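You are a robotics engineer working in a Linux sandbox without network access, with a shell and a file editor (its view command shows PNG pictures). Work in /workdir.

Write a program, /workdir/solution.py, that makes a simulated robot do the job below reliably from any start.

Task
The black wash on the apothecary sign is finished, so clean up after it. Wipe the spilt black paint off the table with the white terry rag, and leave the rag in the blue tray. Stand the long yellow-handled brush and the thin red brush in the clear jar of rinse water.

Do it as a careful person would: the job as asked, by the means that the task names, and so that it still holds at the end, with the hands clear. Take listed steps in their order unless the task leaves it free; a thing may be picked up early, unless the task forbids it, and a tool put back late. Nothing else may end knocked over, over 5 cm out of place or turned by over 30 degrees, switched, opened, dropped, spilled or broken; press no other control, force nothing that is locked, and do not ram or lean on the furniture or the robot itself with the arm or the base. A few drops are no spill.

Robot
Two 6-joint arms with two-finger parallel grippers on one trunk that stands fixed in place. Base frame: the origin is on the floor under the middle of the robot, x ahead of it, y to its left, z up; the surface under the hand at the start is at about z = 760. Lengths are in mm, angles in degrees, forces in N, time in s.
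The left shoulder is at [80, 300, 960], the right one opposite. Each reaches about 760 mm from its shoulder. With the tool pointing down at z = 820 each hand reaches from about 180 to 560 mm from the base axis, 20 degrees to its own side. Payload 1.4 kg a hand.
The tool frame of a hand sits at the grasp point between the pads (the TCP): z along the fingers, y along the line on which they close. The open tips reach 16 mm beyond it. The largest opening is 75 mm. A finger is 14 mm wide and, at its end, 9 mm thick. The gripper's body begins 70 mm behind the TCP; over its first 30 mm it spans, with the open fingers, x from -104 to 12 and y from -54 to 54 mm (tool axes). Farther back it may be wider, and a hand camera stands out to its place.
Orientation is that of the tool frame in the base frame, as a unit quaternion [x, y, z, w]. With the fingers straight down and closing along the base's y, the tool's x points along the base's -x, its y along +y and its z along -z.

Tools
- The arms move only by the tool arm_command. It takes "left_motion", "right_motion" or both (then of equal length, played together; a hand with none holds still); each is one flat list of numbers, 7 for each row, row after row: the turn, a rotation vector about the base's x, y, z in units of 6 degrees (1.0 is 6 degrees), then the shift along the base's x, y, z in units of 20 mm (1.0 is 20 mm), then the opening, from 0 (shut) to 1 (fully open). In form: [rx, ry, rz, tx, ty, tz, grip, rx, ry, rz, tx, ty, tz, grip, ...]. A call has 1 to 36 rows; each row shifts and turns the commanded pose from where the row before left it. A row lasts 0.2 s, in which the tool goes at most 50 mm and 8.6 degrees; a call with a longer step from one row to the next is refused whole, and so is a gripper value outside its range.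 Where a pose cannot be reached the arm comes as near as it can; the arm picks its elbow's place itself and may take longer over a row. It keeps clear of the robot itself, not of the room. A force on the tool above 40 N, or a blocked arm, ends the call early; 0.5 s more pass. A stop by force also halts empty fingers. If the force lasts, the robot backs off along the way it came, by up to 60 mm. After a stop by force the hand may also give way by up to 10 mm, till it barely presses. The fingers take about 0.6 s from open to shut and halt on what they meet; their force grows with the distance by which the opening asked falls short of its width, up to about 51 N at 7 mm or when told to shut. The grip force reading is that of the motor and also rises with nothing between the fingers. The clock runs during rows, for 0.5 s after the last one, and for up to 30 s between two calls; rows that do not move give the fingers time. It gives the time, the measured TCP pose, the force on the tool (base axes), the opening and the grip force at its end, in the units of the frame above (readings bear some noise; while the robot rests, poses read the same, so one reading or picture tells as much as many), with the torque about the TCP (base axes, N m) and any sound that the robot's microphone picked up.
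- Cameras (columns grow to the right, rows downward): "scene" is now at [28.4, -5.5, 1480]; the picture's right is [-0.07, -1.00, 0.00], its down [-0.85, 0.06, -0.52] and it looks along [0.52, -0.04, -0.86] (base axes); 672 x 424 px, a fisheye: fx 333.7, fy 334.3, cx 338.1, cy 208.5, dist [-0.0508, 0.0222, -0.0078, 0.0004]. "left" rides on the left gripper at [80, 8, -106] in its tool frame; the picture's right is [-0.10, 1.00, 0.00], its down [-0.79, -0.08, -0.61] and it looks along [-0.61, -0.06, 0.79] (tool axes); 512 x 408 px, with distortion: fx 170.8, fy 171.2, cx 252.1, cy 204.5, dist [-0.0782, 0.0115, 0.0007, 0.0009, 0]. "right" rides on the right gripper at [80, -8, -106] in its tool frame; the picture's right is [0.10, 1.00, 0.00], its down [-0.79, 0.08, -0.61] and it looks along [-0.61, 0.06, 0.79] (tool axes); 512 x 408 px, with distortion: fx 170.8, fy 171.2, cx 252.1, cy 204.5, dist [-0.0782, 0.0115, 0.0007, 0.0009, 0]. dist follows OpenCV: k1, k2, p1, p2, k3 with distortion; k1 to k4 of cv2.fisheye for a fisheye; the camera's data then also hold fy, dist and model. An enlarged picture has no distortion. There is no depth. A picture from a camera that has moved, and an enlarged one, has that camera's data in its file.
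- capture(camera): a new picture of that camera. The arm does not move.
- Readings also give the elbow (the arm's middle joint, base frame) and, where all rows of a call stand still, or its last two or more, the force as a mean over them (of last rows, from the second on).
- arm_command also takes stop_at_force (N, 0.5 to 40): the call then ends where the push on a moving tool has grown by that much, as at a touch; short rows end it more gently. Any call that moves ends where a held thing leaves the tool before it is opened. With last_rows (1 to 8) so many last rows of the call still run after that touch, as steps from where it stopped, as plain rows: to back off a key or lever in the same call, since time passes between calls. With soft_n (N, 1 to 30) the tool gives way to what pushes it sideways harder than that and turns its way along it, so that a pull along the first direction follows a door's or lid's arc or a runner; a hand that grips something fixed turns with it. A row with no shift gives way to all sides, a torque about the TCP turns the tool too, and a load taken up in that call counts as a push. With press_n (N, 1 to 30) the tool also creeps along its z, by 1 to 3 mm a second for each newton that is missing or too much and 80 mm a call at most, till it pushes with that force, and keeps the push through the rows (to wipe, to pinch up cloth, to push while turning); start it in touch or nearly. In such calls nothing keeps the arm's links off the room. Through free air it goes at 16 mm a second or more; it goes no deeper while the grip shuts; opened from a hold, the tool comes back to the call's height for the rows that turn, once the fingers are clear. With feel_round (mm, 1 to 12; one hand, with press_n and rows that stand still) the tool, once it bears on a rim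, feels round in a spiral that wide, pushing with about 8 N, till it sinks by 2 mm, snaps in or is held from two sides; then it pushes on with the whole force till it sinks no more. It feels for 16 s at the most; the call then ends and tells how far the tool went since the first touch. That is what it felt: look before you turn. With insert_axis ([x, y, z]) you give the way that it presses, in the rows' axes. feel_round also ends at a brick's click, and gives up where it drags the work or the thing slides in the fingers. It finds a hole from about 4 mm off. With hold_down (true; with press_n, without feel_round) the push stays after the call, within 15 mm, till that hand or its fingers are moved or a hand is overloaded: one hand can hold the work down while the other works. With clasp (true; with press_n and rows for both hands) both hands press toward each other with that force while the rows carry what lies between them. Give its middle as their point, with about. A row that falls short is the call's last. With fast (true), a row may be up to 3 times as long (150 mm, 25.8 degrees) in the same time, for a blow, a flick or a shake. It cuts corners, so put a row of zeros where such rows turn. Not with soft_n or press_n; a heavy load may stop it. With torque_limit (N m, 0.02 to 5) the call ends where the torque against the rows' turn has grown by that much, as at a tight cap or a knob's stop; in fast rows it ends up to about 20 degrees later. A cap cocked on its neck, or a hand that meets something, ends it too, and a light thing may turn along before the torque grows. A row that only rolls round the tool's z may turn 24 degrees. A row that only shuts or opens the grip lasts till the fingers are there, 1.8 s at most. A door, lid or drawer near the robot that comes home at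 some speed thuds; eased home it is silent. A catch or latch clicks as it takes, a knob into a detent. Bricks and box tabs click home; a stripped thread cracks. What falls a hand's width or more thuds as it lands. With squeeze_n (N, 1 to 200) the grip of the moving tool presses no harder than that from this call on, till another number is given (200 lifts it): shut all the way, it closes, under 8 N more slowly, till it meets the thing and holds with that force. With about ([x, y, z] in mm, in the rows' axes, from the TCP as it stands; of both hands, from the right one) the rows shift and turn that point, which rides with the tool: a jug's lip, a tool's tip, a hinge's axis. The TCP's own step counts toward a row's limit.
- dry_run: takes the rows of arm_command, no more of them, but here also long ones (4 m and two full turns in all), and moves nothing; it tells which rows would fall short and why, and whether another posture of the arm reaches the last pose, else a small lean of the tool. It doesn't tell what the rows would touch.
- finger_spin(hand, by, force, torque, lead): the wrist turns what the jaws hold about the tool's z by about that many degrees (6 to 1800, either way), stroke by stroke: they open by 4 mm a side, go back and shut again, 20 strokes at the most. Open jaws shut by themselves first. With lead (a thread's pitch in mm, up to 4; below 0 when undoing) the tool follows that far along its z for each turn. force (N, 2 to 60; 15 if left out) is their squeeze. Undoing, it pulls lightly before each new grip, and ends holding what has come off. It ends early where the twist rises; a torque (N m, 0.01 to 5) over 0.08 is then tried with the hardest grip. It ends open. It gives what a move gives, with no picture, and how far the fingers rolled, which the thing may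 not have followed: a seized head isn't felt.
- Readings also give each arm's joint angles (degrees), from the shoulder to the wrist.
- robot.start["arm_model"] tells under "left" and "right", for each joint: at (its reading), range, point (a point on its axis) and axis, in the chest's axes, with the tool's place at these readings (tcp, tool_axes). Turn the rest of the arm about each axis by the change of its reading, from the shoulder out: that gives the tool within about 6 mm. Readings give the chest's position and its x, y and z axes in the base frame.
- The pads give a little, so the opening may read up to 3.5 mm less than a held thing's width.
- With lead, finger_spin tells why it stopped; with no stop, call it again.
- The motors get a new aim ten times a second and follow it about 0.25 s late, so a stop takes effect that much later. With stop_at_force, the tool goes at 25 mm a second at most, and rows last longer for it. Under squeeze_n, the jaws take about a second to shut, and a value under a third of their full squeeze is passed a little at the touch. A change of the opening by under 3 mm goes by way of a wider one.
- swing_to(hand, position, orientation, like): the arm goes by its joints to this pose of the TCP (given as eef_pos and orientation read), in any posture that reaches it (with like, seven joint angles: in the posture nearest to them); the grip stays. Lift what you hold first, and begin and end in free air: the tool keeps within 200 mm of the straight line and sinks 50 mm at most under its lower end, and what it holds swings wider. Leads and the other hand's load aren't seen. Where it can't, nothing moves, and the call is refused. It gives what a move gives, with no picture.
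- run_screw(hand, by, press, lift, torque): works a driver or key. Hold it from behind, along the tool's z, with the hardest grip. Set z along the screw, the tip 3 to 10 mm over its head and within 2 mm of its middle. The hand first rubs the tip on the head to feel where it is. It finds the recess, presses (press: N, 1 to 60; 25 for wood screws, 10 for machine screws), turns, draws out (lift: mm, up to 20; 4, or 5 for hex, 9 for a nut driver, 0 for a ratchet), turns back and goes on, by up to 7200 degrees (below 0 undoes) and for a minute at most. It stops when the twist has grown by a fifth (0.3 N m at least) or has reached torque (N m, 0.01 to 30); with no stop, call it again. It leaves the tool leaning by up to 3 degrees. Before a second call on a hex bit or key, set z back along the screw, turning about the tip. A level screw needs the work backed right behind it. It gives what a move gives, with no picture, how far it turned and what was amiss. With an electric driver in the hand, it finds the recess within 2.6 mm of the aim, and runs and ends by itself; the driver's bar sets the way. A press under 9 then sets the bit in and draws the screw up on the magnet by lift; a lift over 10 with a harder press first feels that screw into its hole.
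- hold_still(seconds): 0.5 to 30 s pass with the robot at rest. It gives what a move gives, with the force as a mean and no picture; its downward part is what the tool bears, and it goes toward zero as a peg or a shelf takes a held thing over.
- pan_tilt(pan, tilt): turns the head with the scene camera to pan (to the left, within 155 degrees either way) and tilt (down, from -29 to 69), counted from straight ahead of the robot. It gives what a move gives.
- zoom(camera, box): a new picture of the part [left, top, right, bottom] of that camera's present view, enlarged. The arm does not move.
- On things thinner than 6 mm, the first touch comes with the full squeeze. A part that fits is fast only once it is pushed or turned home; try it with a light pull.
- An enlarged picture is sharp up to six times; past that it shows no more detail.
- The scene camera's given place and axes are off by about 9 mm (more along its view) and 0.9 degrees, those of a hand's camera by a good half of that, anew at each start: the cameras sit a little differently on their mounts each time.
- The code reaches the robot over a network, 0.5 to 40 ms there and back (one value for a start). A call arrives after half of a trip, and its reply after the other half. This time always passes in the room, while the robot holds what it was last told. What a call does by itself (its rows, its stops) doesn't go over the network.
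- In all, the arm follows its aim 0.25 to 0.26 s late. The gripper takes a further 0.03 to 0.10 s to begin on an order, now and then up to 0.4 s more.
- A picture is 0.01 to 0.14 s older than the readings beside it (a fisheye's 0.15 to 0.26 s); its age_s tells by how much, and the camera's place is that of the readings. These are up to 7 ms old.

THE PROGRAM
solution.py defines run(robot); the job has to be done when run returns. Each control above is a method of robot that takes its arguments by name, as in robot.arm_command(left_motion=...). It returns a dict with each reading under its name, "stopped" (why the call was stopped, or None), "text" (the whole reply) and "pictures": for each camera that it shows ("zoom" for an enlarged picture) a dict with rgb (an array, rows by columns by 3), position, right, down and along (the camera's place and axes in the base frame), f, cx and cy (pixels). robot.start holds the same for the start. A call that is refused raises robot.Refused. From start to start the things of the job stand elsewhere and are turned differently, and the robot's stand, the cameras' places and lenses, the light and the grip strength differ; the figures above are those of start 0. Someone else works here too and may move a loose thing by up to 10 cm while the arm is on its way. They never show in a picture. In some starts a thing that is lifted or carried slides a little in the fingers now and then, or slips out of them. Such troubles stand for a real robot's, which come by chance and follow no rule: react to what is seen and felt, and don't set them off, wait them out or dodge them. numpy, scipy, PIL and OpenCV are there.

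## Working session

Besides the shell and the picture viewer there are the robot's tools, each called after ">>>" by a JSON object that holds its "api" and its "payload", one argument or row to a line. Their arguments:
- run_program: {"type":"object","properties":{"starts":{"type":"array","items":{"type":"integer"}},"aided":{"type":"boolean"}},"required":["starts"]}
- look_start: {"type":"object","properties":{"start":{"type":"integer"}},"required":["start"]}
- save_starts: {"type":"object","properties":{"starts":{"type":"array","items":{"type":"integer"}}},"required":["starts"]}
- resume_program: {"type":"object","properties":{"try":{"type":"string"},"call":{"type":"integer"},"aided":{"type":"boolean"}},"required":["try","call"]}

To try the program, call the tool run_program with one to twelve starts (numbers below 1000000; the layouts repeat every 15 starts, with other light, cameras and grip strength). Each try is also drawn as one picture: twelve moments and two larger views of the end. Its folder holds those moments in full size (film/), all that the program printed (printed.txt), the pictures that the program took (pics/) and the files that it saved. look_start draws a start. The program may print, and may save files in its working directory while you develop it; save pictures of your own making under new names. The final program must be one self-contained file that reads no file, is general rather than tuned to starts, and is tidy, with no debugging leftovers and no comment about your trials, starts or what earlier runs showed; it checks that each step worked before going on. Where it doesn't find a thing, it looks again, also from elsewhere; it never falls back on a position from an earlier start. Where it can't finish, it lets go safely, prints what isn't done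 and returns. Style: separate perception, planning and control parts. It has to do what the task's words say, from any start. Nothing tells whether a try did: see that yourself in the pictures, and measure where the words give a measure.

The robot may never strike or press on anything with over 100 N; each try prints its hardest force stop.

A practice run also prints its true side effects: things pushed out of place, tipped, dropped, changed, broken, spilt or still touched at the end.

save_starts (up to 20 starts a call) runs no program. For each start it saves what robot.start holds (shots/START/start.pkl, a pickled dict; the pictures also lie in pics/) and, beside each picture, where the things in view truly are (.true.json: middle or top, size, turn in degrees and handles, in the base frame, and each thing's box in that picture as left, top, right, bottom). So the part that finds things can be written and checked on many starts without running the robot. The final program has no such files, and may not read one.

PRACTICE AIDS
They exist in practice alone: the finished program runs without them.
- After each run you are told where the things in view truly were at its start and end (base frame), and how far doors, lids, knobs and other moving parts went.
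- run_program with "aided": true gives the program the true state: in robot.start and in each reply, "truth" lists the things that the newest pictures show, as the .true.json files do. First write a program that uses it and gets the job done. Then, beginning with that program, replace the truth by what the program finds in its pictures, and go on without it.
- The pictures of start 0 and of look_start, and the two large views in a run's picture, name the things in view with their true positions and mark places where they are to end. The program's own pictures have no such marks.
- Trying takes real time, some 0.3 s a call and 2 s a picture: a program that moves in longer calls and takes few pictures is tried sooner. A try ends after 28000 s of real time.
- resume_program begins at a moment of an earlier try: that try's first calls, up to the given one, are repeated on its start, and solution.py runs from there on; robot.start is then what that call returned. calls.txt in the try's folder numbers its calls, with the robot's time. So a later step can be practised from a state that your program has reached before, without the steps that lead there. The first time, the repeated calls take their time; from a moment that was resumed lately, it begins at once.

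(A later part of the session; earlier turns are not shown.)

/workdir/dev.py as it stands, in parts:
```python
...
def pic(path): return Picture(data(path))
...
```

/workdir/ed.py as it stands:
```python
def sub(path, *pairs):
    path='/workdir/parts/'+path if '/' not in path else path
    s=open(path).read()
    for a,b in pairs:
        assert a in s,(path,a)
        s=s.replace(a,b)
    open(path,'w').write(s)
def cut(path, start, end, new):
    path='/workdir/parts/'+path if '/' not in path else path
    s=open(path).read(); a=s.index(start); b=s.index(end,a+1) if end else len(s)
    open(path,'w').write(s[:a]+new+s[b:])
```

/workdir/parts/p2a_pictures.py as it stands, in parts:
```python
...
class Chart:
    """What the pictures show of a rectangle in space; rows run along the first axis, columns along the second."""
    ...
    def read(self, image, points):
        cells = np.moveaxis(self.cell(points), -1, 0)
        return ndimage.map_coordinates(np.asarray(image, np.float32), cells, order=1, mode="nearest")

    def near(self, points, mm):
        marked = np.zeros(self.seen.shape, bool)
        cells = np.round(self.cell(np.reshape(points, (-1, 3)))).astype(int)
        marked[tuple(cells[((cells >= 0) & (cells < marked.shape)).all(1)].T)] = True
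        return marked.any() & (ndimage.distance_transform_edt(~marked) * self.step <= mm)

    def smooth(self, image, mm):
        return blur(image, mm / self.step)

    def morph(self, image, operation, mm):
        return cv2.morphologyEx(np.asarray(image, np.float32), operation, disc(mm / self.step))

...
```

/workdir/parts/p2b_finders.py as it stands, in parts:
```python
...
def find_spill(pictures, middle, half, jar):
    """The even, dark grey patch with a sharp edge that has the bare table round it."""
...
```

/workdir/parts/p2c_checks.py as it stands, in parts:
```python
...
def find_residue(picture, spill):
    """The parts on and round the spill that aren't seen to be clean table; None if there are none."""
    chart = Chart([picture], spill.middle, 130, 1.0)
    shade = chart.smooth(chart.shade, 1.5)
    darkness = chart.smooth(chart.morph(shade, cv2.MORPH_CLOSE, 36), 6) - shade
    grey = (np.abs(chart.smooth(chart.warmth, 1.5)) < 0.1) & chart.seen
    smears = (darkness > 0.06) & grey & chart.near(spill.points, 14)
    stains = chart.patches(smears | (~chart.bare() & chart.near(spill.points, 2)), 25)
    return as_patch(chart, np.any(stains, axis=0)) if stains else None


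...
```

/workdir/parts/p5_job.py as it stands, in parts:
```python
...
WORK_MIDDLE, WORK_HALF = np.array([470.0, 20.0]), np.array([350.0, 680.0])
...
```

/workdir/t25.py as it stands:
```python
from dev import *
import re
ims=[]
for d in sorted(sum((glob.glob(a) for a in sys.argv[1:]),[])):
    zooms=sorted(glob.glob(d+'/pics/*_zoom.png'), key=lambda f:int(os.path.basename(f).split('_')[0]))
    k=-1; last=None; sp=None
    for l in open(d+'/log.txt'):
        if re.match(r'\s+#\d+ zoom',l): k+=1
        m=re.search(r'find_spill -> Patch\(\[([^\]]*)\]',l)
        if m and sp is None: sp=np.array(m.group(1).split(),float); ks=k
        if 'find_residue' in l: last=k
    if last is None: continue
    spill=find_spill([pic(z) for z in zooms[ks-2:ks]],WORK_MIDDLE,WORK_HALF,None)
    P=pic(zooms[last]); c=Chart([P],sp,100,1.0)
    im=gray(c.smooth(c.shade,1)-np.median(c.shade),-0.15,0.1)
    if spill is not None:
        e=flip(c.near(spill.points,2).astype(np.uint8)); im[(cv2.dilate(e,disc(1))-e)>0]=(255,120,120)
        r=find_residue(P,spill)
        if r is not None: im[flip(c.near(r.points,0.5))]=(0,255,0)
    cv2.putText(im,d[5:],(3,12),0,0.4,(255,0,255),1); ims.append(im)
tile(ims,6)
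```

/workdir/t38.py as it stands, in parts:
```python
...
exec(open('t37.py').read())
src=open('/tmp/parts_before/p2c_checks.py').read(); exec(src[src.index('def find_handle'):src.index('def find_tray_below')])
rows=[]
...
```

```bash
cd /workdir && for s in 28 33 36 53 42; do echo "== $s"; cat runs/020_start$s/printed.txt; grep -n "truth detail" runs/020_start$s/log.txt | cut -c1-150 | head -4; echo; grep -n "truth detail" runs/021_start$s/log.txt | cut -c1-150 | head -4; done; diff parts_v2/p5_job.py parts/p5_job.py
```

```text
== 28
Looking again: stopped in row 8 (right hand): the force on the tool passed its limit at 40 N (the readings are from after the stop); the commanded pose is now the measured one
Looking again: stopped in row 6 (right hand): the force on the tool passed its limit at 40 N (the readings are from after the stop); the commanded pose is now the measured one
All done.
clock 234.2 calls 162
4:     truth detail brush {'centre': [426.0, 15.0, 763.0], 'yaw': -157.0, 'tilt': 0, 'foot_top_z': [760.0, 766.0]}
345:     truth detail brush {'centre': [431.0, 3.0, 763.0], 'yaw': -156.0, 'tilt': 2, 'foot_top_z': [760.0, 766.0]}
348:     truth detail brush {'centre': [417.0, 6.0, 821.0], 'yaw': -156.0, 'tilt': 2, 'foot_top_z': [816.0, 827.0]}
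355:     truth detail brush {'centre': [494.0, -286.0, 1017.0], 'yaw': 179.0, 'tilt': 89, 'foot_top_z': [928.0, 1107.0]}

4:     truth detail brush {'centre': [426.0, 15.0, 763.0], 'yaw': -157.0, 'tilt': 0, 'foot_top_z': [760.0, 766.0]}
262:     truth detail brush {'centre': [513.0, -18.0, 763.0], 'yaw': -153.0, 'tilt': 0, 'foot_top_z': [760.0, 766.0]}
310:     truth detail brush {'centre': [508.0, -9.0, 763.0], 'yaw': -151.0, 'tilt': 14, 'foot_top_z': [759.0, 767.0]}
312:     truth detail brush {'centre': [484.0, -27.0, 811.0], 'yaw': -152.0, 'tilt': 15, 'foot_top_z': [804.0, 817.0]}
== 33
Looking again: the fingers missed the yellow brush
Looking again: the fingers missed the yellow brush
Looking again: the fingers missed the yellow brush
All done.
clock 373.1 calls 273
4:     truth detail brush {'centre': [238.0, 433.0, 763.0], 'yaw': -126.0, 'tilt': 0, 'foot_top_z': [760.0, 766.0]}
507:     truth detail brush {'centre': [237.0, 433.0, 763.0], 'yaw': -125.0, 'tilt': 0, 'foot_top_z': [760.0, 766.0]}
509:     truth detail brush {'centre': [243.0, 436.0, 830.0], 'yaw': -125.0, 'tilt': 1, 'foot_top_z': [826.0, 834.0]}
515:     truth detail brush {'centre': [535.0, 24.0, 1052.0], 'yaw': 96.0, 'tilt': 81, 'foot_top_z': [963.0, 1142.0]}

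4:     truth detail brush {'centre': [238.0, 433.0, 763.0], 'yaw': -126.0, 'tilt': 0, 'foot_top_z': [760.0, 766.0]}
424:     truth detail brush {'centre': [309.0, 446.0, 763.0], 'yaw': -123.0, 'tilt': 0, 'foot_top_z': [760.0, 766.0]}
471:     truth detail brush {'centre': [307.0, 447.0, 763.0], 'yaw': -122.0, 'tilt': 0, 'foot_top_z': [760.0, 766.0]}
473:     truth detail brush {'centre': [304.0, 443.0, 832.0], 'yaw': -122.0, 'tilt': 1, 'foot_top_z': [827.0, 836.0]}
== 36
All done.
clock 223.2 calls 145
4:     truth detail brush {'centre': [303.0, 241.0, 763.0], 'yaw': 50.0, 'tilt': 0, 'foot_top_z': [760.0, 766.0]}
245:     truth detail brush {'centre': [362.0, 257.0, 763.0], 'yaw': 51.0, 'tilt': 0, 'foot_top_z': [760.0, 766.0]}
254:     truth detail brush {'centre': [361.0, 257.0, 763.0], 'yaw': 50.0, 'tilt': 0, 'foot_top_z': [760.0, 766.0]}
256:     truth detail brush {'centre': [358.0, 257.0, 833.0], 'yaw': 50.0, 'tilt': 2, 'foot_top_z': [830.0, 836.0]}

4:     truth detail brush {'centre': [303.0, 241.0, 763.0], 'yaw': 50.0, 'tilt': 0, 'foot_top_z': [760.0, 766.0]}
256:     truth detail brush {'centre': [340.0, 174.0, 763.0], 'yaw': 56.0, 'tilt': 0, 'foot_top_z': [760.0, 766.0]}
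303:     truth detail brush {'centre': [341.0, 173.0, 763.0], 'yaw': 55.0, 'tilt': 0, 'foot_top_z': [760.0, 766.0]}
305:     truth detail brush {'centre': [338.0, 175.0, 831.0], 'yaw': 55.0, 'tilt': 2, 'foot_top_z': [828.0, 835.0]}
== 53
All done.
clock 222.5 calls 152
4:     truth detail brush {'centre': [479.0, 218.0, 763.0], 'yaw': 138.0, 'tilt': 0, 'foot_top_z': [760.0, 766.0]}
265:     truth detail brush {'centre': [476.0, 214.0, 763.0], 'yaw': 137.0, 'tilt': 5, 'foot_top_z': [759.0, 766.0]}
267:     truth detail brush {'centre': [465.0, 218.0, 826.0], 'yaw': 137.0, 'tilt': 8, 'foot_top_z': [821.0, 832.0]}
273:     truth detail brush {'centre': [520.0, -264.0, 1016.0], 'yaw': -170.0, 'tilt': 88, 'foot_top_z': [926.0, 1106.0]}

4:     truth detail brush {'centre': [479.0, 218.0, 763.0], 'yaw': 138.0, 'tilt': 0, 'foot_top_z': [760.0, 766.0]}
264:     truth detail brush {'centre': [480.0, 283.0, 763.0], 'yaw': 138.0, 'tilt': 0, 'foot_top_z': [760.0, 766.0]}
311:     truth detail brush {'centre': [477.0, 279.0, 763.0], 'yaw': 138.0, 'tilt': 0, 'foot_top_z': [760.0, 766.0]}
313:     truth detail brush {'centre': [473.0, 280.0, 827.0], 'yaw': 138.0, 'tilt': 28, 'foot_top_z': [822.0, 832.0]}
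== 42
Looking again: the tray has moved
Looking again: the fingers missed the yellow brush
All done.
clock 347.7 calls 248
4:     truth detail brush {'centre': [470.0, 277.0, 763.0], 'yaw': 17.0, 'tilt': 0, 'foot_top_z': [760.0, 766.0]}
427:     truth detail brush {'centre': [473.0, 268.0, 763.0], 'yaw': 16.0, 'tilt': 2, 'foot_top_z': [760.0, 766.0]}
429:     truth detail brush {'centre': [465.0, 269.0, 829.0], 'yaw': 17.0, 'tilt': 2, 'foot_top_z': [824.0, 833.0]}
433:     truth detail brush {'centre': [440.0, 53.0, 837.0], 'yaw': -33.0, 'tilt': 3, 'foot_top_z': [834.0, 840.0]}

4:     truth detail brush {'centre': [470.0, 277.0, 763.0], 'yaw': 17.0, 'tilt': 0, 'foot_top_z': [760.0, 766.0]}
316:     truth detail brush {'centre': [428.0, 322.0, 763.0], 'yaw': 17.0, 'tilt': 0, 'foot_top_z': [760.0, 766.0]}
319:     truth detail brush {'centre': [428.0, 323.0, 763.0], 'yaw': 17.0, 'tilt': 0, 'foot_top_z': [760.0, 766.0]}
324:     truth detail brush {'centre': [405.0, 347.0, 763.0], 'yaw': 17.0, 'tilt': 0, 'foot_top_z': [760.0, 766.0]}
16c16
<         self.lifted, self.alarms, self.glimpses = [], {}, {}
---
>         self.lifted, self.alarms, self.glimpses, self.calibrated_within = [], {}, {}, np.inf
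35d34
<         table = self.table
40,41c39
<                 table.standing = {b: s._replace(tip=s.tip + jar - table.jar) for b, s in table.standing.items()}
<                 table.jar = jar
---
>                 self.table.set_jar(jar)
125a124,132
>     def calibrate(self, place, offset):
>         """Correct the head camera by how far off a hand found this place; the place nearest the jar counts."""
>         distance, change = np.linalg.norm(place - self.table.jar), 0.8 * offset
>         if distance < self.calibrated_within:
>             self.calibrated_within = distance + 25
>             self.eyes.offset += change
>             self.reference.eye += change
>             self.table.set_jar(self.table.jar + change)
> 
309,310c316,317
<         handle = find_handle(self.lookout.eyes.hand_view(arm), brush, stick, place)
<         if handle is None:
---
>         seen = find_brush_below(self.lookout.eyes.hand_view(arm), brush, stick, place)
>         if seen is None:
312,313c319,321
<         swivel = turn(UP, azimuth(handle[1]) - azimuth(stick.pointing))
<         grasp = Pose(handle[0] + swivel @ (move.pose.p - place), swivel @ move.pose.R)
---
>         swivel = turn(UP, azimuth(seen.pointing) - azimuth(stick.pointing))
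>         grasp = Pose(seen.tip + swivel @ (move.pose.p - stick.tip), swivel @ move.pose.R)
>         self.lookout.calibrate(place, grasp.p - move.pose.p)
```

View /workdir/runs/021_start45/film.png

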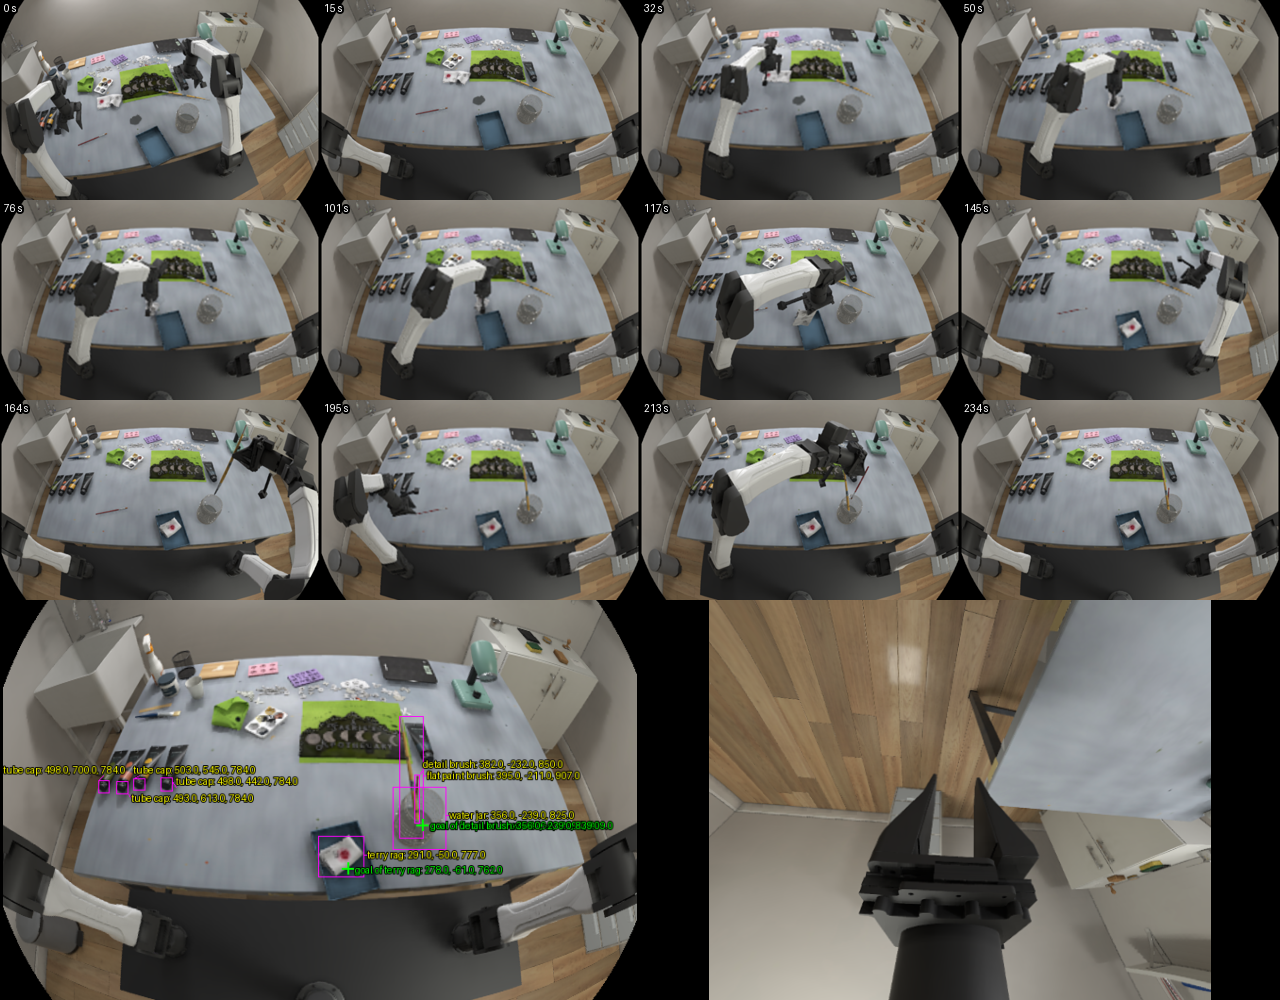

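```bash
cd /workdir && awk '/== put_in_jar red/,0' runs/021_start45/log.txt | cut -c1-230 | head -70; cat t35.py
```

```text
== put_in_jar red brush
    plan_brush red brush Stick(tip [398.9 172.7 763. ] dir [ 23.2 -97.3   0. ] az -77 scale 1.02 match 0.99) -> [Move(left cost 0.08 p [364.8 316.  775.8] q [ 16.7  26.2 126.8  27.6 -10.  -86.7]), None]
== take_brush red brush Move(left cost 0.08 p [364.8 316.  775.8] q [ 16.7  26.2 126.8  27.6 -10.  -86.7])
    plan_route -> array(2, 6)
  #118 t=195 left travel at [359.6 324.7 830.7] tipz 814.9 lag [-3.  -0.6  0.8] [ 0.5 -0.2  0.1] w 33.6 F [-2.3, -0.4, 0.9]
  #119 capture {'camera': 'scene'}
    has_moved -> False
    has_moved -> False
  #120 capture {'camera': 'left'}
    find_brush_below red brush Stick(tip [398.9 172.7 763. ] dir [ 23.2 -97.3   0. ] az -77 scale 1.02 match 0.99) -> Stick(tip [411.6 165.9 763. ] dir [ 20.8 -97.8  -0. ] az -78 scale 1.0 match 1.00)
== calibrate [364.8 316.  763. ] [16.2 -6.1  0. ]
  #121 t=197 left glide at [380.3 309.5 799.4] tipz 783.6 lag [-0.7 -0.4  3.6] [ 0.4 -0.6  0.3] w 33.6 F [-0.2, 0.6, 1.6]
  #125 t=200 left lower at [382.3 310.8 778.1] tipz 762.4 lag [-1.5  0.5 10.3] [ 0.2 -0.4  0.6] w 33.5 F [-5.6, 0.0, 10.1]
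     truth detail brush {'centre': [395.0, 252.0, 763.0], 'yaw': -78.0, 'tilt': 44, 'foot_top_z': [758.0, 767.0]}
  #127 t=202 left grip at [383.7 310.3 779.9] tipz 764.2 lag [-0.1  0.   6.1] [ 0.1 -0.8  0.3] w 3.0 F [-1.0, 0.6, 3.9]
     truth detail brush {'centre': [385.0, 255.0, 826.0], 'yaw': -78.0, 'tilt': 43, 'foot_top_z': [821.0, 831.0]}
  #128 t=204 left glide at [372.5 315.2 844.2] tipz 828.5 lag [-6.5 -4.  -5.7] [-0.6  0.8  0.2] w 3.0 F [1.1, -0.4, -1.1]
== stand_brush left
== hold_over_jar left
    plan_stand red brush Stick(tip [142.8  -0.   38.1] dir [98.5  0.  17.4] az 0 scale 1.02 match 0.99) -> Move(left cost 2.14 p [ 360.7 -234.4  924.1] q [-52.7  41.5  91.6 -24.7 -31.5   3.9])
    plan_route -> array(3, 6)
     truth detail brush {'centre': [371.0, -236.0, 1009.0], 'yaw': 137.0, 'tilt': 90, 'foot_top_z': [921.0, 1098.0]}
  #129 t=212 left travel at [ 365.  -237.3 1088.3] tipz 1083.9 lag [-1.7  2.   1.2] [0.5 0.6 0.9] w 3.2 F [-5.7, 7.2, -2.6]
== look_at_hold left
  #130 zoom {'camera': 'scene', 'box': [378, 109, 544, 275]}
    find_carried_brush red brush Stick(tip [142.8  -0.   38.1] dir [98.5  0.  17.4] az 0 scale 1.02 match 0.99) -> Stick(tip [161.1   3.1  20.2] dir [99.5  0.1  9.6] az 0 scale 1.0 match 0.97)
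    plan_stand red brush Stick(tip [161.1   3.1  20.2] dir [99.5  0.1  9.6] az 0 scale 1.0 match 0.97) -> Move(left cost 2.19 p [ 363.4 -233.1  938.1] q [-51.6  42.3  97.7 -43.6 -33.   -4.5])
  #131 capture {'camera': 'scene'}
    has_moved -> False
     truth detail brush {'centre': [372.0, -250.0, 1015.0], 'yaw': -174.0, 'tilt': 98, 'foot_top_z': [926.0, 1104.0]}
  #132 t=214 left glide at [ 368.5 -236.7 1094.1] tipz 1092.3 lag [-2.6 -4.4 -7. ] [0.8 0.4 0.2] w 3.2 F [4.4, -7.3, 1.7]
     truth detail brush {'centre': [375.0, -246.0, 1014.0], 'yaw': -171.0, 'tilt': 98, 'foot_top_z': [925.0, 1103.0]}
  #133 t=214 left glide at [ 371.  -232.4 1092.8] tipz 1091.2 lag [-2.6 -4.4 -8.3] [1.1 0.5 0.3] w 3.2 F [5.5, -7.3, 1.1]
     truth detail brush {'centre': [373.0, -245.0, 967.0], 'yaw': -167.0, 'tilt': 98, 'foot_top_z': [877.0, 1056.0]}
  #134 t=216 left glide at [ 366.  -232.9 1043.9] tipz 1042.5 lag [-2.  -0.2  8. ] [-0.3 -0.2 -0. ] w 3.2 F [1.3, 0.1, 2.4]
  #135 capture {'camera': 'scene'}
    has_moved -> False
== look_at_hold left
  #136 zoom {'camera': 'scene', 'box': [379, 130, 524, 275]}
    find_carried_brush red brush Stick(tip [161.1   3.1  20.2] dir [99.5  0.1  9.6] az 0 scale 1.0 match 0.97) -> Stick(tip [159.7   6.1  21.7] dir [99.3  0.5 11.9] az 0 scale 1.0 match 0.98)
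     truth detail brush {'centre': [370.0, -243.0, 903.0], 'yaw': -166.0, 'tilt': 98, 'foot_top_z': [814.0, 992.0]}
  #137 t=219 left glide at [ 362.5 -232.5  979.8] tipz 978.4 lag [-2.4  0.5  9.1] [-0.4 -0.3  0. ] w 3.0 F [0.6, 0.7, 3.8]
     truth detail brush {'centre': [370.0, -244.0, 895.0], 'yaw': -167.0, 'tilt': 98, 'foot_top_z': [806.0, 984.0]}
     truth detail brush {'centre': [370.0, -244.0, 888.0], 'yaw': -168.0, 'tilt': 98, 'foot_top_z': [799.0, 977.0]}
     truth detail brush {'centre': [370.0, -244.0, 881.0], 'yaw': -169.0, 'tilt': 98, 'foot_top_z': [791.0, 970.0]}
     truth detail brush {'centre': [370.0, -244.0, 874.0], 'yaw': -169.0, 'tilt': 98, 'foot_top_z': [784.0, 963.0]}
     truth flat paint brush {'centre': [392.0, -216.0, 905.0], 'yaw': -154.0, 'tilt': 58, 'foot_top_z': [762.0, 1048.0]}
     truth detail brush {'centre': [370.0, -244.0, 867.0], 'yaw': -169.0, 'tilt': 98, 'foot_top_z': [778.0, 956.0]}
     truth flat paint brush {'centre': [393.0, -217.0, 905.0], 'yaw': -155.0, 'tilt': 58, 'foot_top_z': [762.0, 1048.0]}
     truth detail brush {'centre': [369.0, -244.0, 860.0], 'yaw': -169.0, 'tilt': 98, 'foot_top_z': [771.0, 949.0]}
  #143 t=223 left lower at [ 363.  -233.1  936.1] tipz 934.5 lag [-3.5 -1.5  7.4] [-0.2 -0.1  0.2] w 3.0 F [0.2, 1.2, 2.1]
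     truth flat paint brush {'centre': [400.0, -217.0, 905.0], 'yaw': -157.0, 'tilt': 56, 'foot_top_z': [765.0, 1044.0]}
     truth water jar {'centre': [356.0, -239.0, 827.0], 'yaw': -43.0, 'tilt': 2, 'foot_top_z': [759.0, 895.0]}
     truth detail brush {'centre': [373.0, -242.0, 854.0], 'yaw': -170.0, 'tilt': 100, 'foot_top_z': [765.0, 943.0]}
  #144 t=224 left let_go at [ 362.1 -233.3  937.2] tipz 935.7 lag [-4.4 -1.7  8.5] [-0.6 -0.2 -0.2] w 21.9 F [-0.1, 0.5, 2.0]
     truth flat paint brush {'centre': [395.0, -211.0, 907.0], 'yaw': -151.0, 'tilt': 64, 'foot_top_z': [763.0, 1050.0]}
     truth water jar {'centre': [356.0, -239.0, 825.0], 'yaw': -40.0, 'tilt': 0, 'foot_top_z': [760.0, 890.0]}
     truth detail brush {'centre': [382.0, -232.0, 850.0], 'yaw': -150.0, 'tilt': 107, 'foot_top_z': [763.0, 936.0]}
  #145 t=226 left glide at [ 357.5 -171.4  948.8] tipz 947.0 lag [-3.3 -4.2 -6.5] [0.6 1.1 0.2] w 22.0 F [2.3, -3.7, -2.2]
== survey
    plan_route -> array(2, 6)
  #146 t=234 left travel at [ 84.4 605.4 943.5] tipz 927.6 lag [-2.3  0.1 -5. ] [-0.5 -0.1  0.3] w 22.0 F [1.5, -0.4, -1.2]
  #147 capture {'camera': 'scene'}
  #148 zoom {'camera': 'scene', 'box': [103, 86, 364, 348]}
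  #149 zoom {'camera': 'scene', 'box': [308, 86, 571, 348]}
== locate_jar [., .]
    jar_guesses -> [[ 351. -234.  760.], [ 654. -204.  760.]]
  #150 zoom {'camera': 'scene', 'box': [385, 179, 492, 286]}
    fit_jar -> [ 356. -238.  760.]
== look_into_jar . [yellow brush, red brush]
from dev import *
import re, ast
def vec(s): return np.array(s.split(),float)
for d in sorted(glob.glob(sys.argv[1] if len(sys.argv)>1 else 'runs/0[12][09]_*')):
    if not os.path.exists(d+'/log.txt') or '010_' in d: continue
    T={}; brush=None; jar0=None; on=False; ys=None
    for l in open(d+'/log.txt'):
        m=re.match(r'\s+truth ([a-z ]+) (\{.*)',l)
        if m:
            T[m.group(1)]=ast.literal_eval(m.group(2))
            if on:
                J=T['water jar']; worst=max(worst,J['tilt']); moved=max(moved,np.linalg.norm(np.array(J['centre'][:2])-jar0))
                if brush=='red': ymoved=max(ymoved,np.linalg.norm(np.array(T['flat paint brush']['centre'])-y0))
        m=re.search(r'fit_jar -> \[([^\]]*)\]',l)
        if m: jar=vec(m.group(1))
        m=re.search(r'find_standing_brush yellow brush -> Stick\(tip \[([^\]]*)\] dir \[([^\]]*)\]',l)
        if m: ys=Stick(vec(m.group(1)),unit(vec(m.group(2))),1,1)
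        m=re.search(r'plan_stand (\w+) brush .* -> Move\((\w+) cost (\S+) p \[([^\]]*)\] q \[([^\]]*)\]',l)
        if m:
            brush,hand,cost,q=m.group(1),m.group(2),float(m.group(3)),vec(m.group(5))
            on=True; jar0=np.array(T['water jar']['centre'][:2]); worst=moved=ymoved=0; y0=np.array(T['flat paint brush']['centre'])
        m=re.search(r'lower at \[([^\]]*)\].*lag \[([^\]]*)\]',l)
        if m and on: lag=vec(m.group(2)); at=vec(m.group(1)); tr=dict(T)
        if on and l.startswith('== survey'):
            on=False; t=Table(); t.jar=jar; B=RED_BRUSH if brush=='red' else YELLOW_BRUSH
            if brush=='red' and ys: t.standing={YELLOW_BRUSH:ys}
            c,r=arm_balls(hand,q,B.release); P=forward(hand,q)
            g=t.brush_gap(c,r); j=t.jar_gap(c,r)
            name='detail brush' if brush=='red' else 'flat paint brush'
            print(d[5:].ljust(12),brush[0],hand[0],f'cost {cost:5.2f} z {P.p[2]:.0f} gaps brush {min(g.min(),99):3.0f}(#{g.argmin():2d}) jar {j.min():3.0f}(#{j.argmin():2d}) zaxis',(P.R[:,2]*100).round(),'xz %3.0f'%(100*P.R[2,0]),'lag',lag.round(),'jarerr',(jar[:2]-jar0).round(),'c-jar',(np.array(tr[name]['centre'])-[*jar0,760]).round(),f'| tilt {worst} moved {moved:.0f} y {ymoved:.0f}', '<<<' if worst>1 or moved>2 else '')
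```

```bash
cd /workdir && python t25.py 'runs/021_*' && cp view/a.png view/spill021.png && cat t20.py && python t20.py runs/021_* && ls -t view | head -3
```

```text
# crops of the tray at the end of runs
from dev import *
import re
ims=[]
for d in sys.argv[1:]:
    L=open(d+'/log.txt').read()
    m=re.findall(r'find_tray -> \[\[([^\]]*)\]',L)[-1]; t=np.array(m.split(),float)
    zs=sorted(glob.glob(d+'/pics/*_zoom.png'), key=lambda f:int(os.path.basename(f).split('_')[0]))[-3:-1]
    best=max((pic(z) for z in zs), key=lambda P:-np.abs(P.project(t)-P.size/2).max())
    u,v=best.project(t+15*UP).astype(int); r=int(best.focal[0]/best.depth(t)*130)
    im=np.array(Image.fromarray(best.rgb).crop((u-r,v-r,u+r,v+r)).resize((300,300),Image.LANCZOS))
    cv2.putText(im,d[5:],(3,14),0,0.5,(255,0,255),1); ims.append(im)
tile(ims,4)
a.png
spill021.png
c.png
```

View /workdir/view/spill021.png

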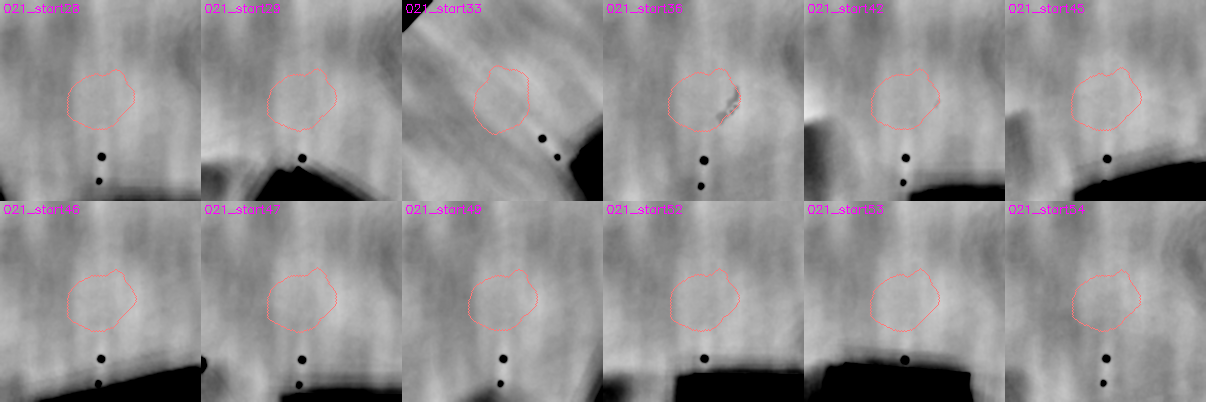

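View /workdir/view/a.png

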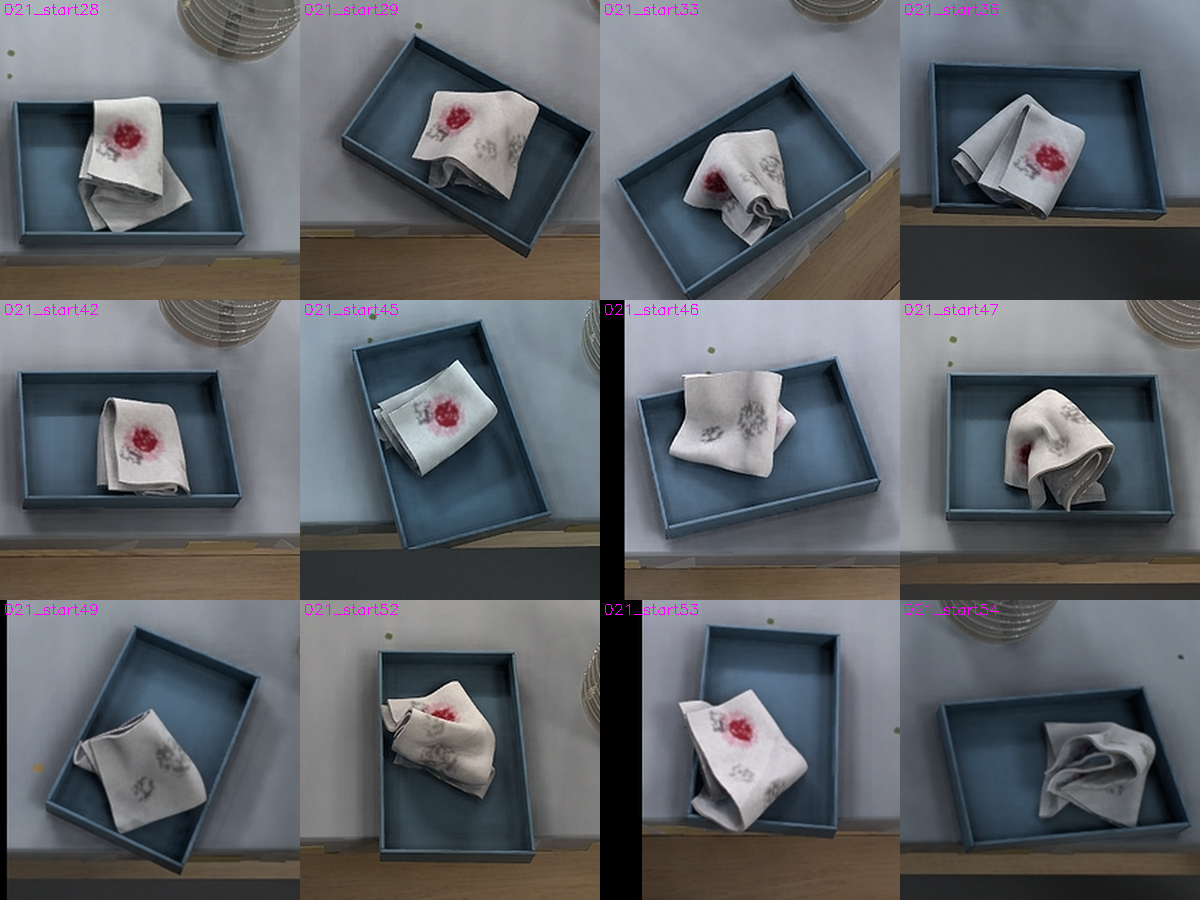

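```bash
cd /workdir && cat t25.py; cat dev.py; grep -n -E "find_residue|find_spill|zoom|== wipe" runs/021_start36/log.txt | head -20; for d in runs/02[01]_*; do echo -n "$d "; grep -c "== wipe" $d/log.txt; done
```

```text
from dev import *
import re
ims=[]
for d in sorted(sum((glob.glob(a) for a in sys.argv[1:]),[])):
    zooms=sorted(glob.glob(d+'/pics/*_zoom.png'), key=lambda f:int(os.path.basename(f).split('_')[0]))
    k=-1; last=None; sp=None
    for l in open(d+'/log.txt'):
        if re.match(r'\s+#\d+ zoom',l): k+=1
        m=re.search(r'find_spill -> Patch\(\[([^\]]*)\]',l)
        if m and sp is None: sp=np.array(m.group(1).split(),float); ks=k
        if 'find_residue' in l: last=k
    if last is None: continue
    spill=find_spill([pic(z) for z in zooms[ks-2:ks]],WORK_MIDDLE,WORK_HALF,None)
    P=pic(zooms[last]); c=Chart([P],sp,100,1.0)
    im=gray(c.smooth(c.shade,1)-np.median(c.shade),-0.15,0.1)
    if spill is not None:
        e=flip(c.near(spill.points,2).astype(np.uint8)); im[(cv2.dilate(e,disc(1))-e)>0]=(255,120,120)
        r=find_residue(P,spill)
        if r is not None: im[flip(c.near(r.points,0.5))]=(0,255,0)
    cv2.putText(im,d[5:],(3,12),0,0.4,(255,0,255),1); ims.append(im)
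tile(ims,6)
import glob, json, pickle, os, sys, time
from PIL import Image
for f in sorted(glob.glob('/workdir/parts/p*.py')): exec(compile(open(f).read(), f, 'exec'))
np.set_printoptions(precision=1, suppress=True, linewidth=170)
def data(path):
    d = json.load(open(path[:-4] + '.json')); d['rgb'] = np.array(Image.open(path).convert('RGB')); return d
def pic(path): return Picture(data(path))
def flip(a): return np.ascontiguousarray(a[::-1, ::-1])
def gray(a, lo, hi): return np.repeat((255 * ramp(flip(np.asarray(a, float)), lo, hi)).astype(np.uint8)[..., None], 3, -1)
def rel(c):
    g = c.shade - (c.red + c.blue) / 3
    return flip(np.clip((np.exp(np.stack([g + c.red, g, g + c.blue], -1)) * 1.1 - .1) * 150 * c.seen[..., None], 0, 255).astype(np.uint8))
def px(c, p):
    r, k = c.cell(np.asarray(p, float)); return int(c.seen.shape[1] - 1 - k), int(c.seen.shape[0] - 1 - r)
def tile(ims, cols, out='view/a.png'):
    H = max(i.shape[0] for i in ims); W = max(i.shape[1] for i in ims)
    m = np.zeros((H * ((len(ims) + cols - 1) // cols), W * cols, 3), np.uint8)
    for k, i in enumerate(ims): m[(k // cols) * H:(k // cols) * H + i.shape[0], (k % cols) * W:(k % cols) * W + i.shape[1]] = i
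    Image.fromarray(m).save(out)
def truth(i):
    T = {}
    for c in ('scene', 'left', 'right'):
        for t in json.load(open(f'/workdir/shots/{i % 15}/pics/000_{c}.true.json'))['things']:
            if 'centre' in t: T.setdefault(t['name'], t)
    return T
11:  #6 zoom {'camera': 'scene', 'box': [102, 92, 366, 356]}
12:  #7 zoom {'camera': 'scene', 'box': [309, 92, 573, 356]}
15:  #8 zoom {'camera': 'scene', 'box': [367, 150, 477, 259]}
24:  #12 zoom {'camera': 'scene', 'box': [102, 92, 366, 356]}
25:  #13 zoom {'camera': 'scene', 'box': [309, 92, 573, 356]}
28:  #14 zoom {'camera': 'scene', 'box': [367, 150, 477, 259]}
32:    find_spill -> Patch([473.1  17.7 760. ] az 112 n 1260)
37:== wipe
138:  #67 zoom {'camera': 'scene', 'box': [283, 163, 379, 259]}
139:    find_residue -> None
167:  #81 zoom {'camera': 'scene', 'box': [102, 92, 366, 356]}
168:  #82 zoom {'camera': 'scene', 'box': [309, 92, 573, 356]}
171:  #83 zoom {'camera': 'scene', 'box': [367, 150, 477, 259]}
202:  #97 zoom {'camera': 'scene', 'box': [323, 4, 572, 254]}
215:  #102 zoom {'camera': 'scene', 'box': [331, 32, 547, 248]}
233:  #114 zoom {'camera': 'scene', 'box': [102, 88, 363, 349]}
234:  #115 zoom {'camera': 'scene', 'box': [307, 87, 570, 350]}
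237:  #116 zoom {'camera': 'scene', 'box': [368, 151, 477, 260]}
266:  #130 zoom {'camera': 'scene', 'box': [102, 88, 363, 349]}
267:  #131 zoom {'camera': 'scene', 'box': [307, 87, 570, 350]}
runs/020_start28 1
runs/020_start29 1
runs/020_start31 1
runs/020_start32 1
runs/020_start33 1
runs/020_start34 1
runs/020_start36 1
runs/020_start39 1
runs/020_start41 1
runs/020_start42 1
runs/020_start45 1
runs/020_start53 1
runs/021_start28 1
runs/021_start29 1
runs/021_start33 1
runs/021_start36 1
runs/021_start42 2
runs/021_start45 1
runs/021_start46 1
runs/021_start47 1
runs/021_start49 1
runs/021_start52 1
runs/021_start53 1
runs/021_start54 1
```

```bash
cd /workdir && cat > t42.py <<'EOF'
from dev import *
import re
for d in sorted(sum((glob.glob(a) for a in sys.argv[1:]),[])):
    if not os.path.exists(d+'/log.txt'): continue
    zooms=sorted(glob.glob(d+'/pics/*_zoom.png'), key=lambda f:int(os.path.basename(f).split('_')[0]))
    k=-1; looks=[]; sp=None
    for l in open(d+'/log.txt'):
        if re.match(r'\s+#\d+ zoom',l): k+=1
        m=re.search(r'find_spill -> Patch\(\[([^\]]*)\]',l)
        if m and sp is None: sp=np.array(m.group(1).split(),float); ks=k
        if 'find_residue' in l: looks.append((k,'None' not in l))
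    if not looks: continue
    spill=find_spill([pic(z) for z in zooms[ks-2:ks]],WORK_MIDDLE,WORK_HALF,None)
    if spill is None: print(d,'no spill'); continue
    for k,saw in looks:
        P=pic(zooms[k]); chart=Chart([P],spill.middle,130,1.0)
        shade = chart.smooth(chart.shade, 1.5)
        dk = chart.smooth(chart.morph(shade, cv2.MORPH_CLOSE, 36), 6) - shade
        fine = chart.morph(shade, cv2.MORPH_BLACKHAT, 7)
        grey = (np.abs(chart.smooth(chart.warmth, 1.5)) < 0.1) & chart.seen
        z=chart.near(spill.points,14)&grey; z2=chart.near(spill.points,6)&grey
        print(d[5:].ljust(12),saw,'coarse max %.3f'%dk[z].max(),'fine max %.3f'%fine[z2].max(),[int((fine[z2]>t).sum()) for t in (.012,.016,.02,.025,.03)], 'mean shade %.3f'%shade[chart.near(spill.points,1)].mean())
EOF
python t42.py 'runs/01[6-9]_*' 'runs/02*'
```

```text
016_start15  True coarse max 0.510 fine max 0.464 [1192, 919, 648, 417, 257] mean shade -0.038
016_start15  True coarse max 0.071 fine max 0.060 [318, 247, 227, 198, 181] mean shade 0.013
016_start15  True coarse max 0.071 fine max 0.067 [335, 307, 290, 260, 232] mean shade 0.012
016_start15  True coarse max 0.074 fine max 0.068 [340, 313, 297, 267, 242] mean shade 0.018
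016_start15  True coarse max 0.073 fine max 0.069 [339, 314, 294, 264, 242] mean shade 0.012
016_start15  True coarse max 0.073 fine max 0.068 [335, 312, 293, 259, 242] mean shade 0.018
016_start15  True coarse max 0.071 fine max 0.067 [338, 314, 295, 265, 239] mean shade 0.011
016_start16  False coarse max 0.033 fine max 0.013 [28, 0, 0, 0, 0] mean shade 0.002
016_start19  True coarse max 0.074 fine max 0.047 [121, 95, 81, 60, 48] mean shade 0.006
016_start19  False coarse max 0.038 fine max 0.010 [0, 0, 0, 0, 0] mean shade 0.013
016_start20  False coarse max 0.030 fine max 0.013 [18, 0, 0, 0, 0] mean shade 0.015
016_start24  False coarse max 0.040 fine max 0.015 [84, 0, 0, 0, 0] mean shade 0.013
016_start26  False coarse max 0.049 fine max 0.022 [26, 10, 3, 0, 0] mean shade 0.006
017_start15  True coarse max 0.442 fine max 0.409 [842, 772, 690, 587, 495] mean shade 0.005
017_start15  True coarse max 0.430 fine max 0.388 [609, 568, 533, 493, 442] mean shade 0.008
017_start15  False coarse max 0.064 fine max 0.054 [287, 233, 205, 168, 133] mean shade 0.015
017_start17  False coarse max 0.035 fine max 0.011 [0, 0, 0, 0, 0] mean shade 0.017
017_start22  False coarse max 0.031 fine max 0.008 [0, 0, 0, 0, 0] mean shade 0.013
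017_start27  False coarse max 0.037 fine max 0.009 [0, 0, 0, 0, 0] mean shade 0.010
017_start35  False coarse max 0.033 fine max 0.009 [0, 0, 0, 0, 0] mean shade 0.018
017_start38  False coarse max 0.036 fine max 0.009 [0, 0, 0, 0, 0] mean shade 0.013
018_start11  False coarse max 0.033 fine max 0.012 [0, 0, 0, 0, 0] mean shade 0.012
018_start15  False coarse max 0.062 fine max 0.047 [330, 239, 162, 97, 39] mean shade 0.016
018_start17  False coarse max 0.038 fine max 0.012 [0, 0, 0, 0, 0] mean shade 0.015
018_start19  False coarse max 0.034 fine max 0.008 [0, 0, 0, 0, 0] mean shade 0.013
018_start8   False coarse max 0.030 fine max 0.012 [1, 0, 0, 0, 0] mean shade 0.015
019_start15  False coarse max 0.039 fine max 0.009 [0, 0, 0, 0, 0] mean shade 0.019
019_start17  False coarse max 0.038 fine max 0.009 [0, 0, 0, 0, 0] mean shade 0.017
019_start20  False coarse max 0.031 fine max 0.010 [0, 0, 0, 0, 0] mean shade 0.027
019_start22  False coarse max 0.035 fine max 0.009 [0, 0, 0, 0, 0] mean shade 0.009
019_start37  False coarse max 0.034 fine max 0.009 [0, 0, 0, 0, 0] mean shade 0.009
019_start38  False coarse max 0.037 fine max 0.008 [0, 0, 0, 0, 0] mean shade 0.013
019_start50  False coarse max 0.033 fine max 0.009 [0, 0, 0, 0, 0] mean shade 0.021
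019_start8   False coarse max 0.031 fine max 0.012 [0, 0, 0, 0, 0] mean shade 0.016
020_start28  False coarse max 0.032 fine max 0.010 [0, 0, 0, 0, 0] mean shade 0.013
020_start29  False coarse max 0.031 fine max 0.008 [0, 0, 0, 0, 0] mean shade 0.015
020_start31  False coarse max 0.030 fine max 0.012 [0, 0, 0, 0, 0] mean shade 0.019
020_start32  False coarse max 0.032 fine max 0.010 [0, 0, 0, 0, 0] mean shade 0.016
020_start33  False coarse max 0.035 fine max 0.009 [0, 0, 0, 0, 0] mean shade 0.015
020_start34  False coarse max 0.037 fine max 0.010 [0, 0, 0, 0, 0] mean shade 0.009
020_start36  False coarse max 0.060 fine max 0.054 [169, 145, 126, 107, 84] mean shade 0.015
020_start39  False coarse max 0.037 fine max 0.010 [0, 0, 0, 0, 0] mean shade 0.017
020_start41  False coarse max 0.033 fine max 0.011 [0, 0, 0, 0, 0] mean shade 0.014
020_start42  False coarse max 0.061 fine max 0.052 [518, 442, 381, 310, 252] mean shade 0.009
020_start45  False coarse max 0.029 fine max 0.009 [0, 0, 0, 0, 0] mean shade 0.019
020_start53  False coarse max 0.030 fine max 0.009 [0, 0, 0, 0, 0] mean shade 0.016
021_start28  False coarse max 0.031 fine max 0.011 [0, 0, 0, 0, 0] mean shade 0.015
021_start29  False coarse max 0.030 fine max 0.009 [0, 0, 0, 0, 0] mean shade 0.014
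021_start33  False coarse max 0.033 fine max 0.012 [0, 0, 0, 0, 0] mean shade 0.014
021_start36  False coarse max 0.057 fine max 0.051 [392, 347, 288, 228, 153] mean shade 0.014
021_start42  True coarse max 0.068 fine max 0.065 [399, 336, 301, 261, 229] mean shade 0.009
021_start42  False coarse max 0.029 fine max 0.017 [15, 2, 0, 0, 0] mean shade 0.015
021_start45  False coarse max 0.030 fine max 0.010 [0, 0, 0, 0, 0] mean shade 0.019
021_start46  False coarse max 0.032 fine max 0.014 [6, 0, 0, 0, 0] mean shade 0.018
021_start47  False coarse max 0.039 fine max 0.010 [0, 0, 0, 0, 0] mean shade 0.015
021_start49  False coarse max 0.038 fine max 0.009 [0, 0, 0, 0, 0] mean shade 0.014
021_start52  False coarse max 0.033 fine max 0.009 [0, 0, 0, 0, 0] mean shade 0.012
021_start53  False coarse max 0.030 fine max 0.009 [0, 0, 0, 0, 0] mean shade 0.017
021_start54  False coarse max 0.049 fine max 0.010 [0, 0, 0, 0, 0] mean shade 0.014
```

```bash
cd /workdir && python - <<'EOF'
exec(open('ed.py').read())
sub('p2c_checks.py',
('''    darkness = chart.smooth(chart.morph(shade, cv2.MORPH_CLOSE, 36), 6) - shade
    grey = (np.abs(chart.smooth(chart.warmth, 1.5)) < 0.1) & chart.seen
    smears = (darkness > 0.06) & grey & chart.near(spill.points, 14)
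''','''    blots = chart.smooth(chart.morph(shade, cv2.MORPH_CLOSE, 36), 6) - shade > 0.06
    streaks = chart.morph(shade, cv2.MORPH_BLACKHAT, 7) > 0.028
    grey = (np.abs(chart.smooth(chart.warmth, 1.5)) < 0.1) & chart.seen
    smears = grey & ((blots & chart.near(spill.points, 14)) | (streaks & chart.near(spill.points, 8)))
'''))
EOF
cat > t43.py <<'EOF'
from dev import *
import re
for d in sorted(sum((glob.glob(a) for a in sys.argv[1:]),[])):
    if not os.path.exists(d+'/log.txt'): continue
    zooms=sorted(glob.glob(d+'/pics/*_zoom.png'), key=lambda f:int(os.path.basename(f).split('_')[0]))
    k=-1; looks=[]; sp=None
    for l in open(d+'/log.txt'):
        if re.match(r'\s+#\d+ zoom',l): k+=1
        m=re.search(r'find_spill -> Patch\(\[([^\]]*)\]',l)
        if m and sp is None: sp=np.array(m.group(1).split(),float); ks=k
        if 'find_residue' in l: looks.append((k,'None' not in l))
    if not looks: continue
    spill=find_spill([pic(z) for z in zooms[ks-2:ks]],WORK_MIDDLE,WORK_HALF,None)
    if spill is None: print(d,'no spill'); continue
    for k,saw in looks:
        r=find_residue(pic(zooms[k]),spill)
        if r is not None or saw: print(d[5:],saw,None if r is None else ((r.middle-spill.middle).round(),len(r.points)))
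EOF
python t43.py 'runs/01[6-9]_*' 'runs/02*'
```

```text
016_start15 True (array([-7., -1.,  0.]), 1281)
016_start15 True (array([ -2., -28.,   0.]), 185)
016_start15 True (array([ -2., -27.,   0.]), 241)
016_start15 True (array([ -2., -27.,   0.]), 250)
016_start15 True (array([ -2., -27.,   0.]), 250)
016_start15 True (array([ -2., -27.,   0.]), 246)
016_start15 True (array([ -2., -27.,   0.]), 249)
016_start19 True (array([-15.,  30.,   0.]), 54)
017_start15 True (array([-12., -16.,   0.]), 530)
017_start15 True (array([-12., -17.,   0.]), 484)
017_start15 False (array([-14., -22.,   0.]), 146)
018_start15 False (array([-27., -10.,   0.]), 27)
020_start36 False (array([  6., -32.,   0.]), 94)
020_start42 False (array([  0., -26.,   0.]), 281)
021_start36 False (array([ -4., -27.,   0.]), 175)
021_start42 True (array([ -0., -28.,   0.]), 245)
```

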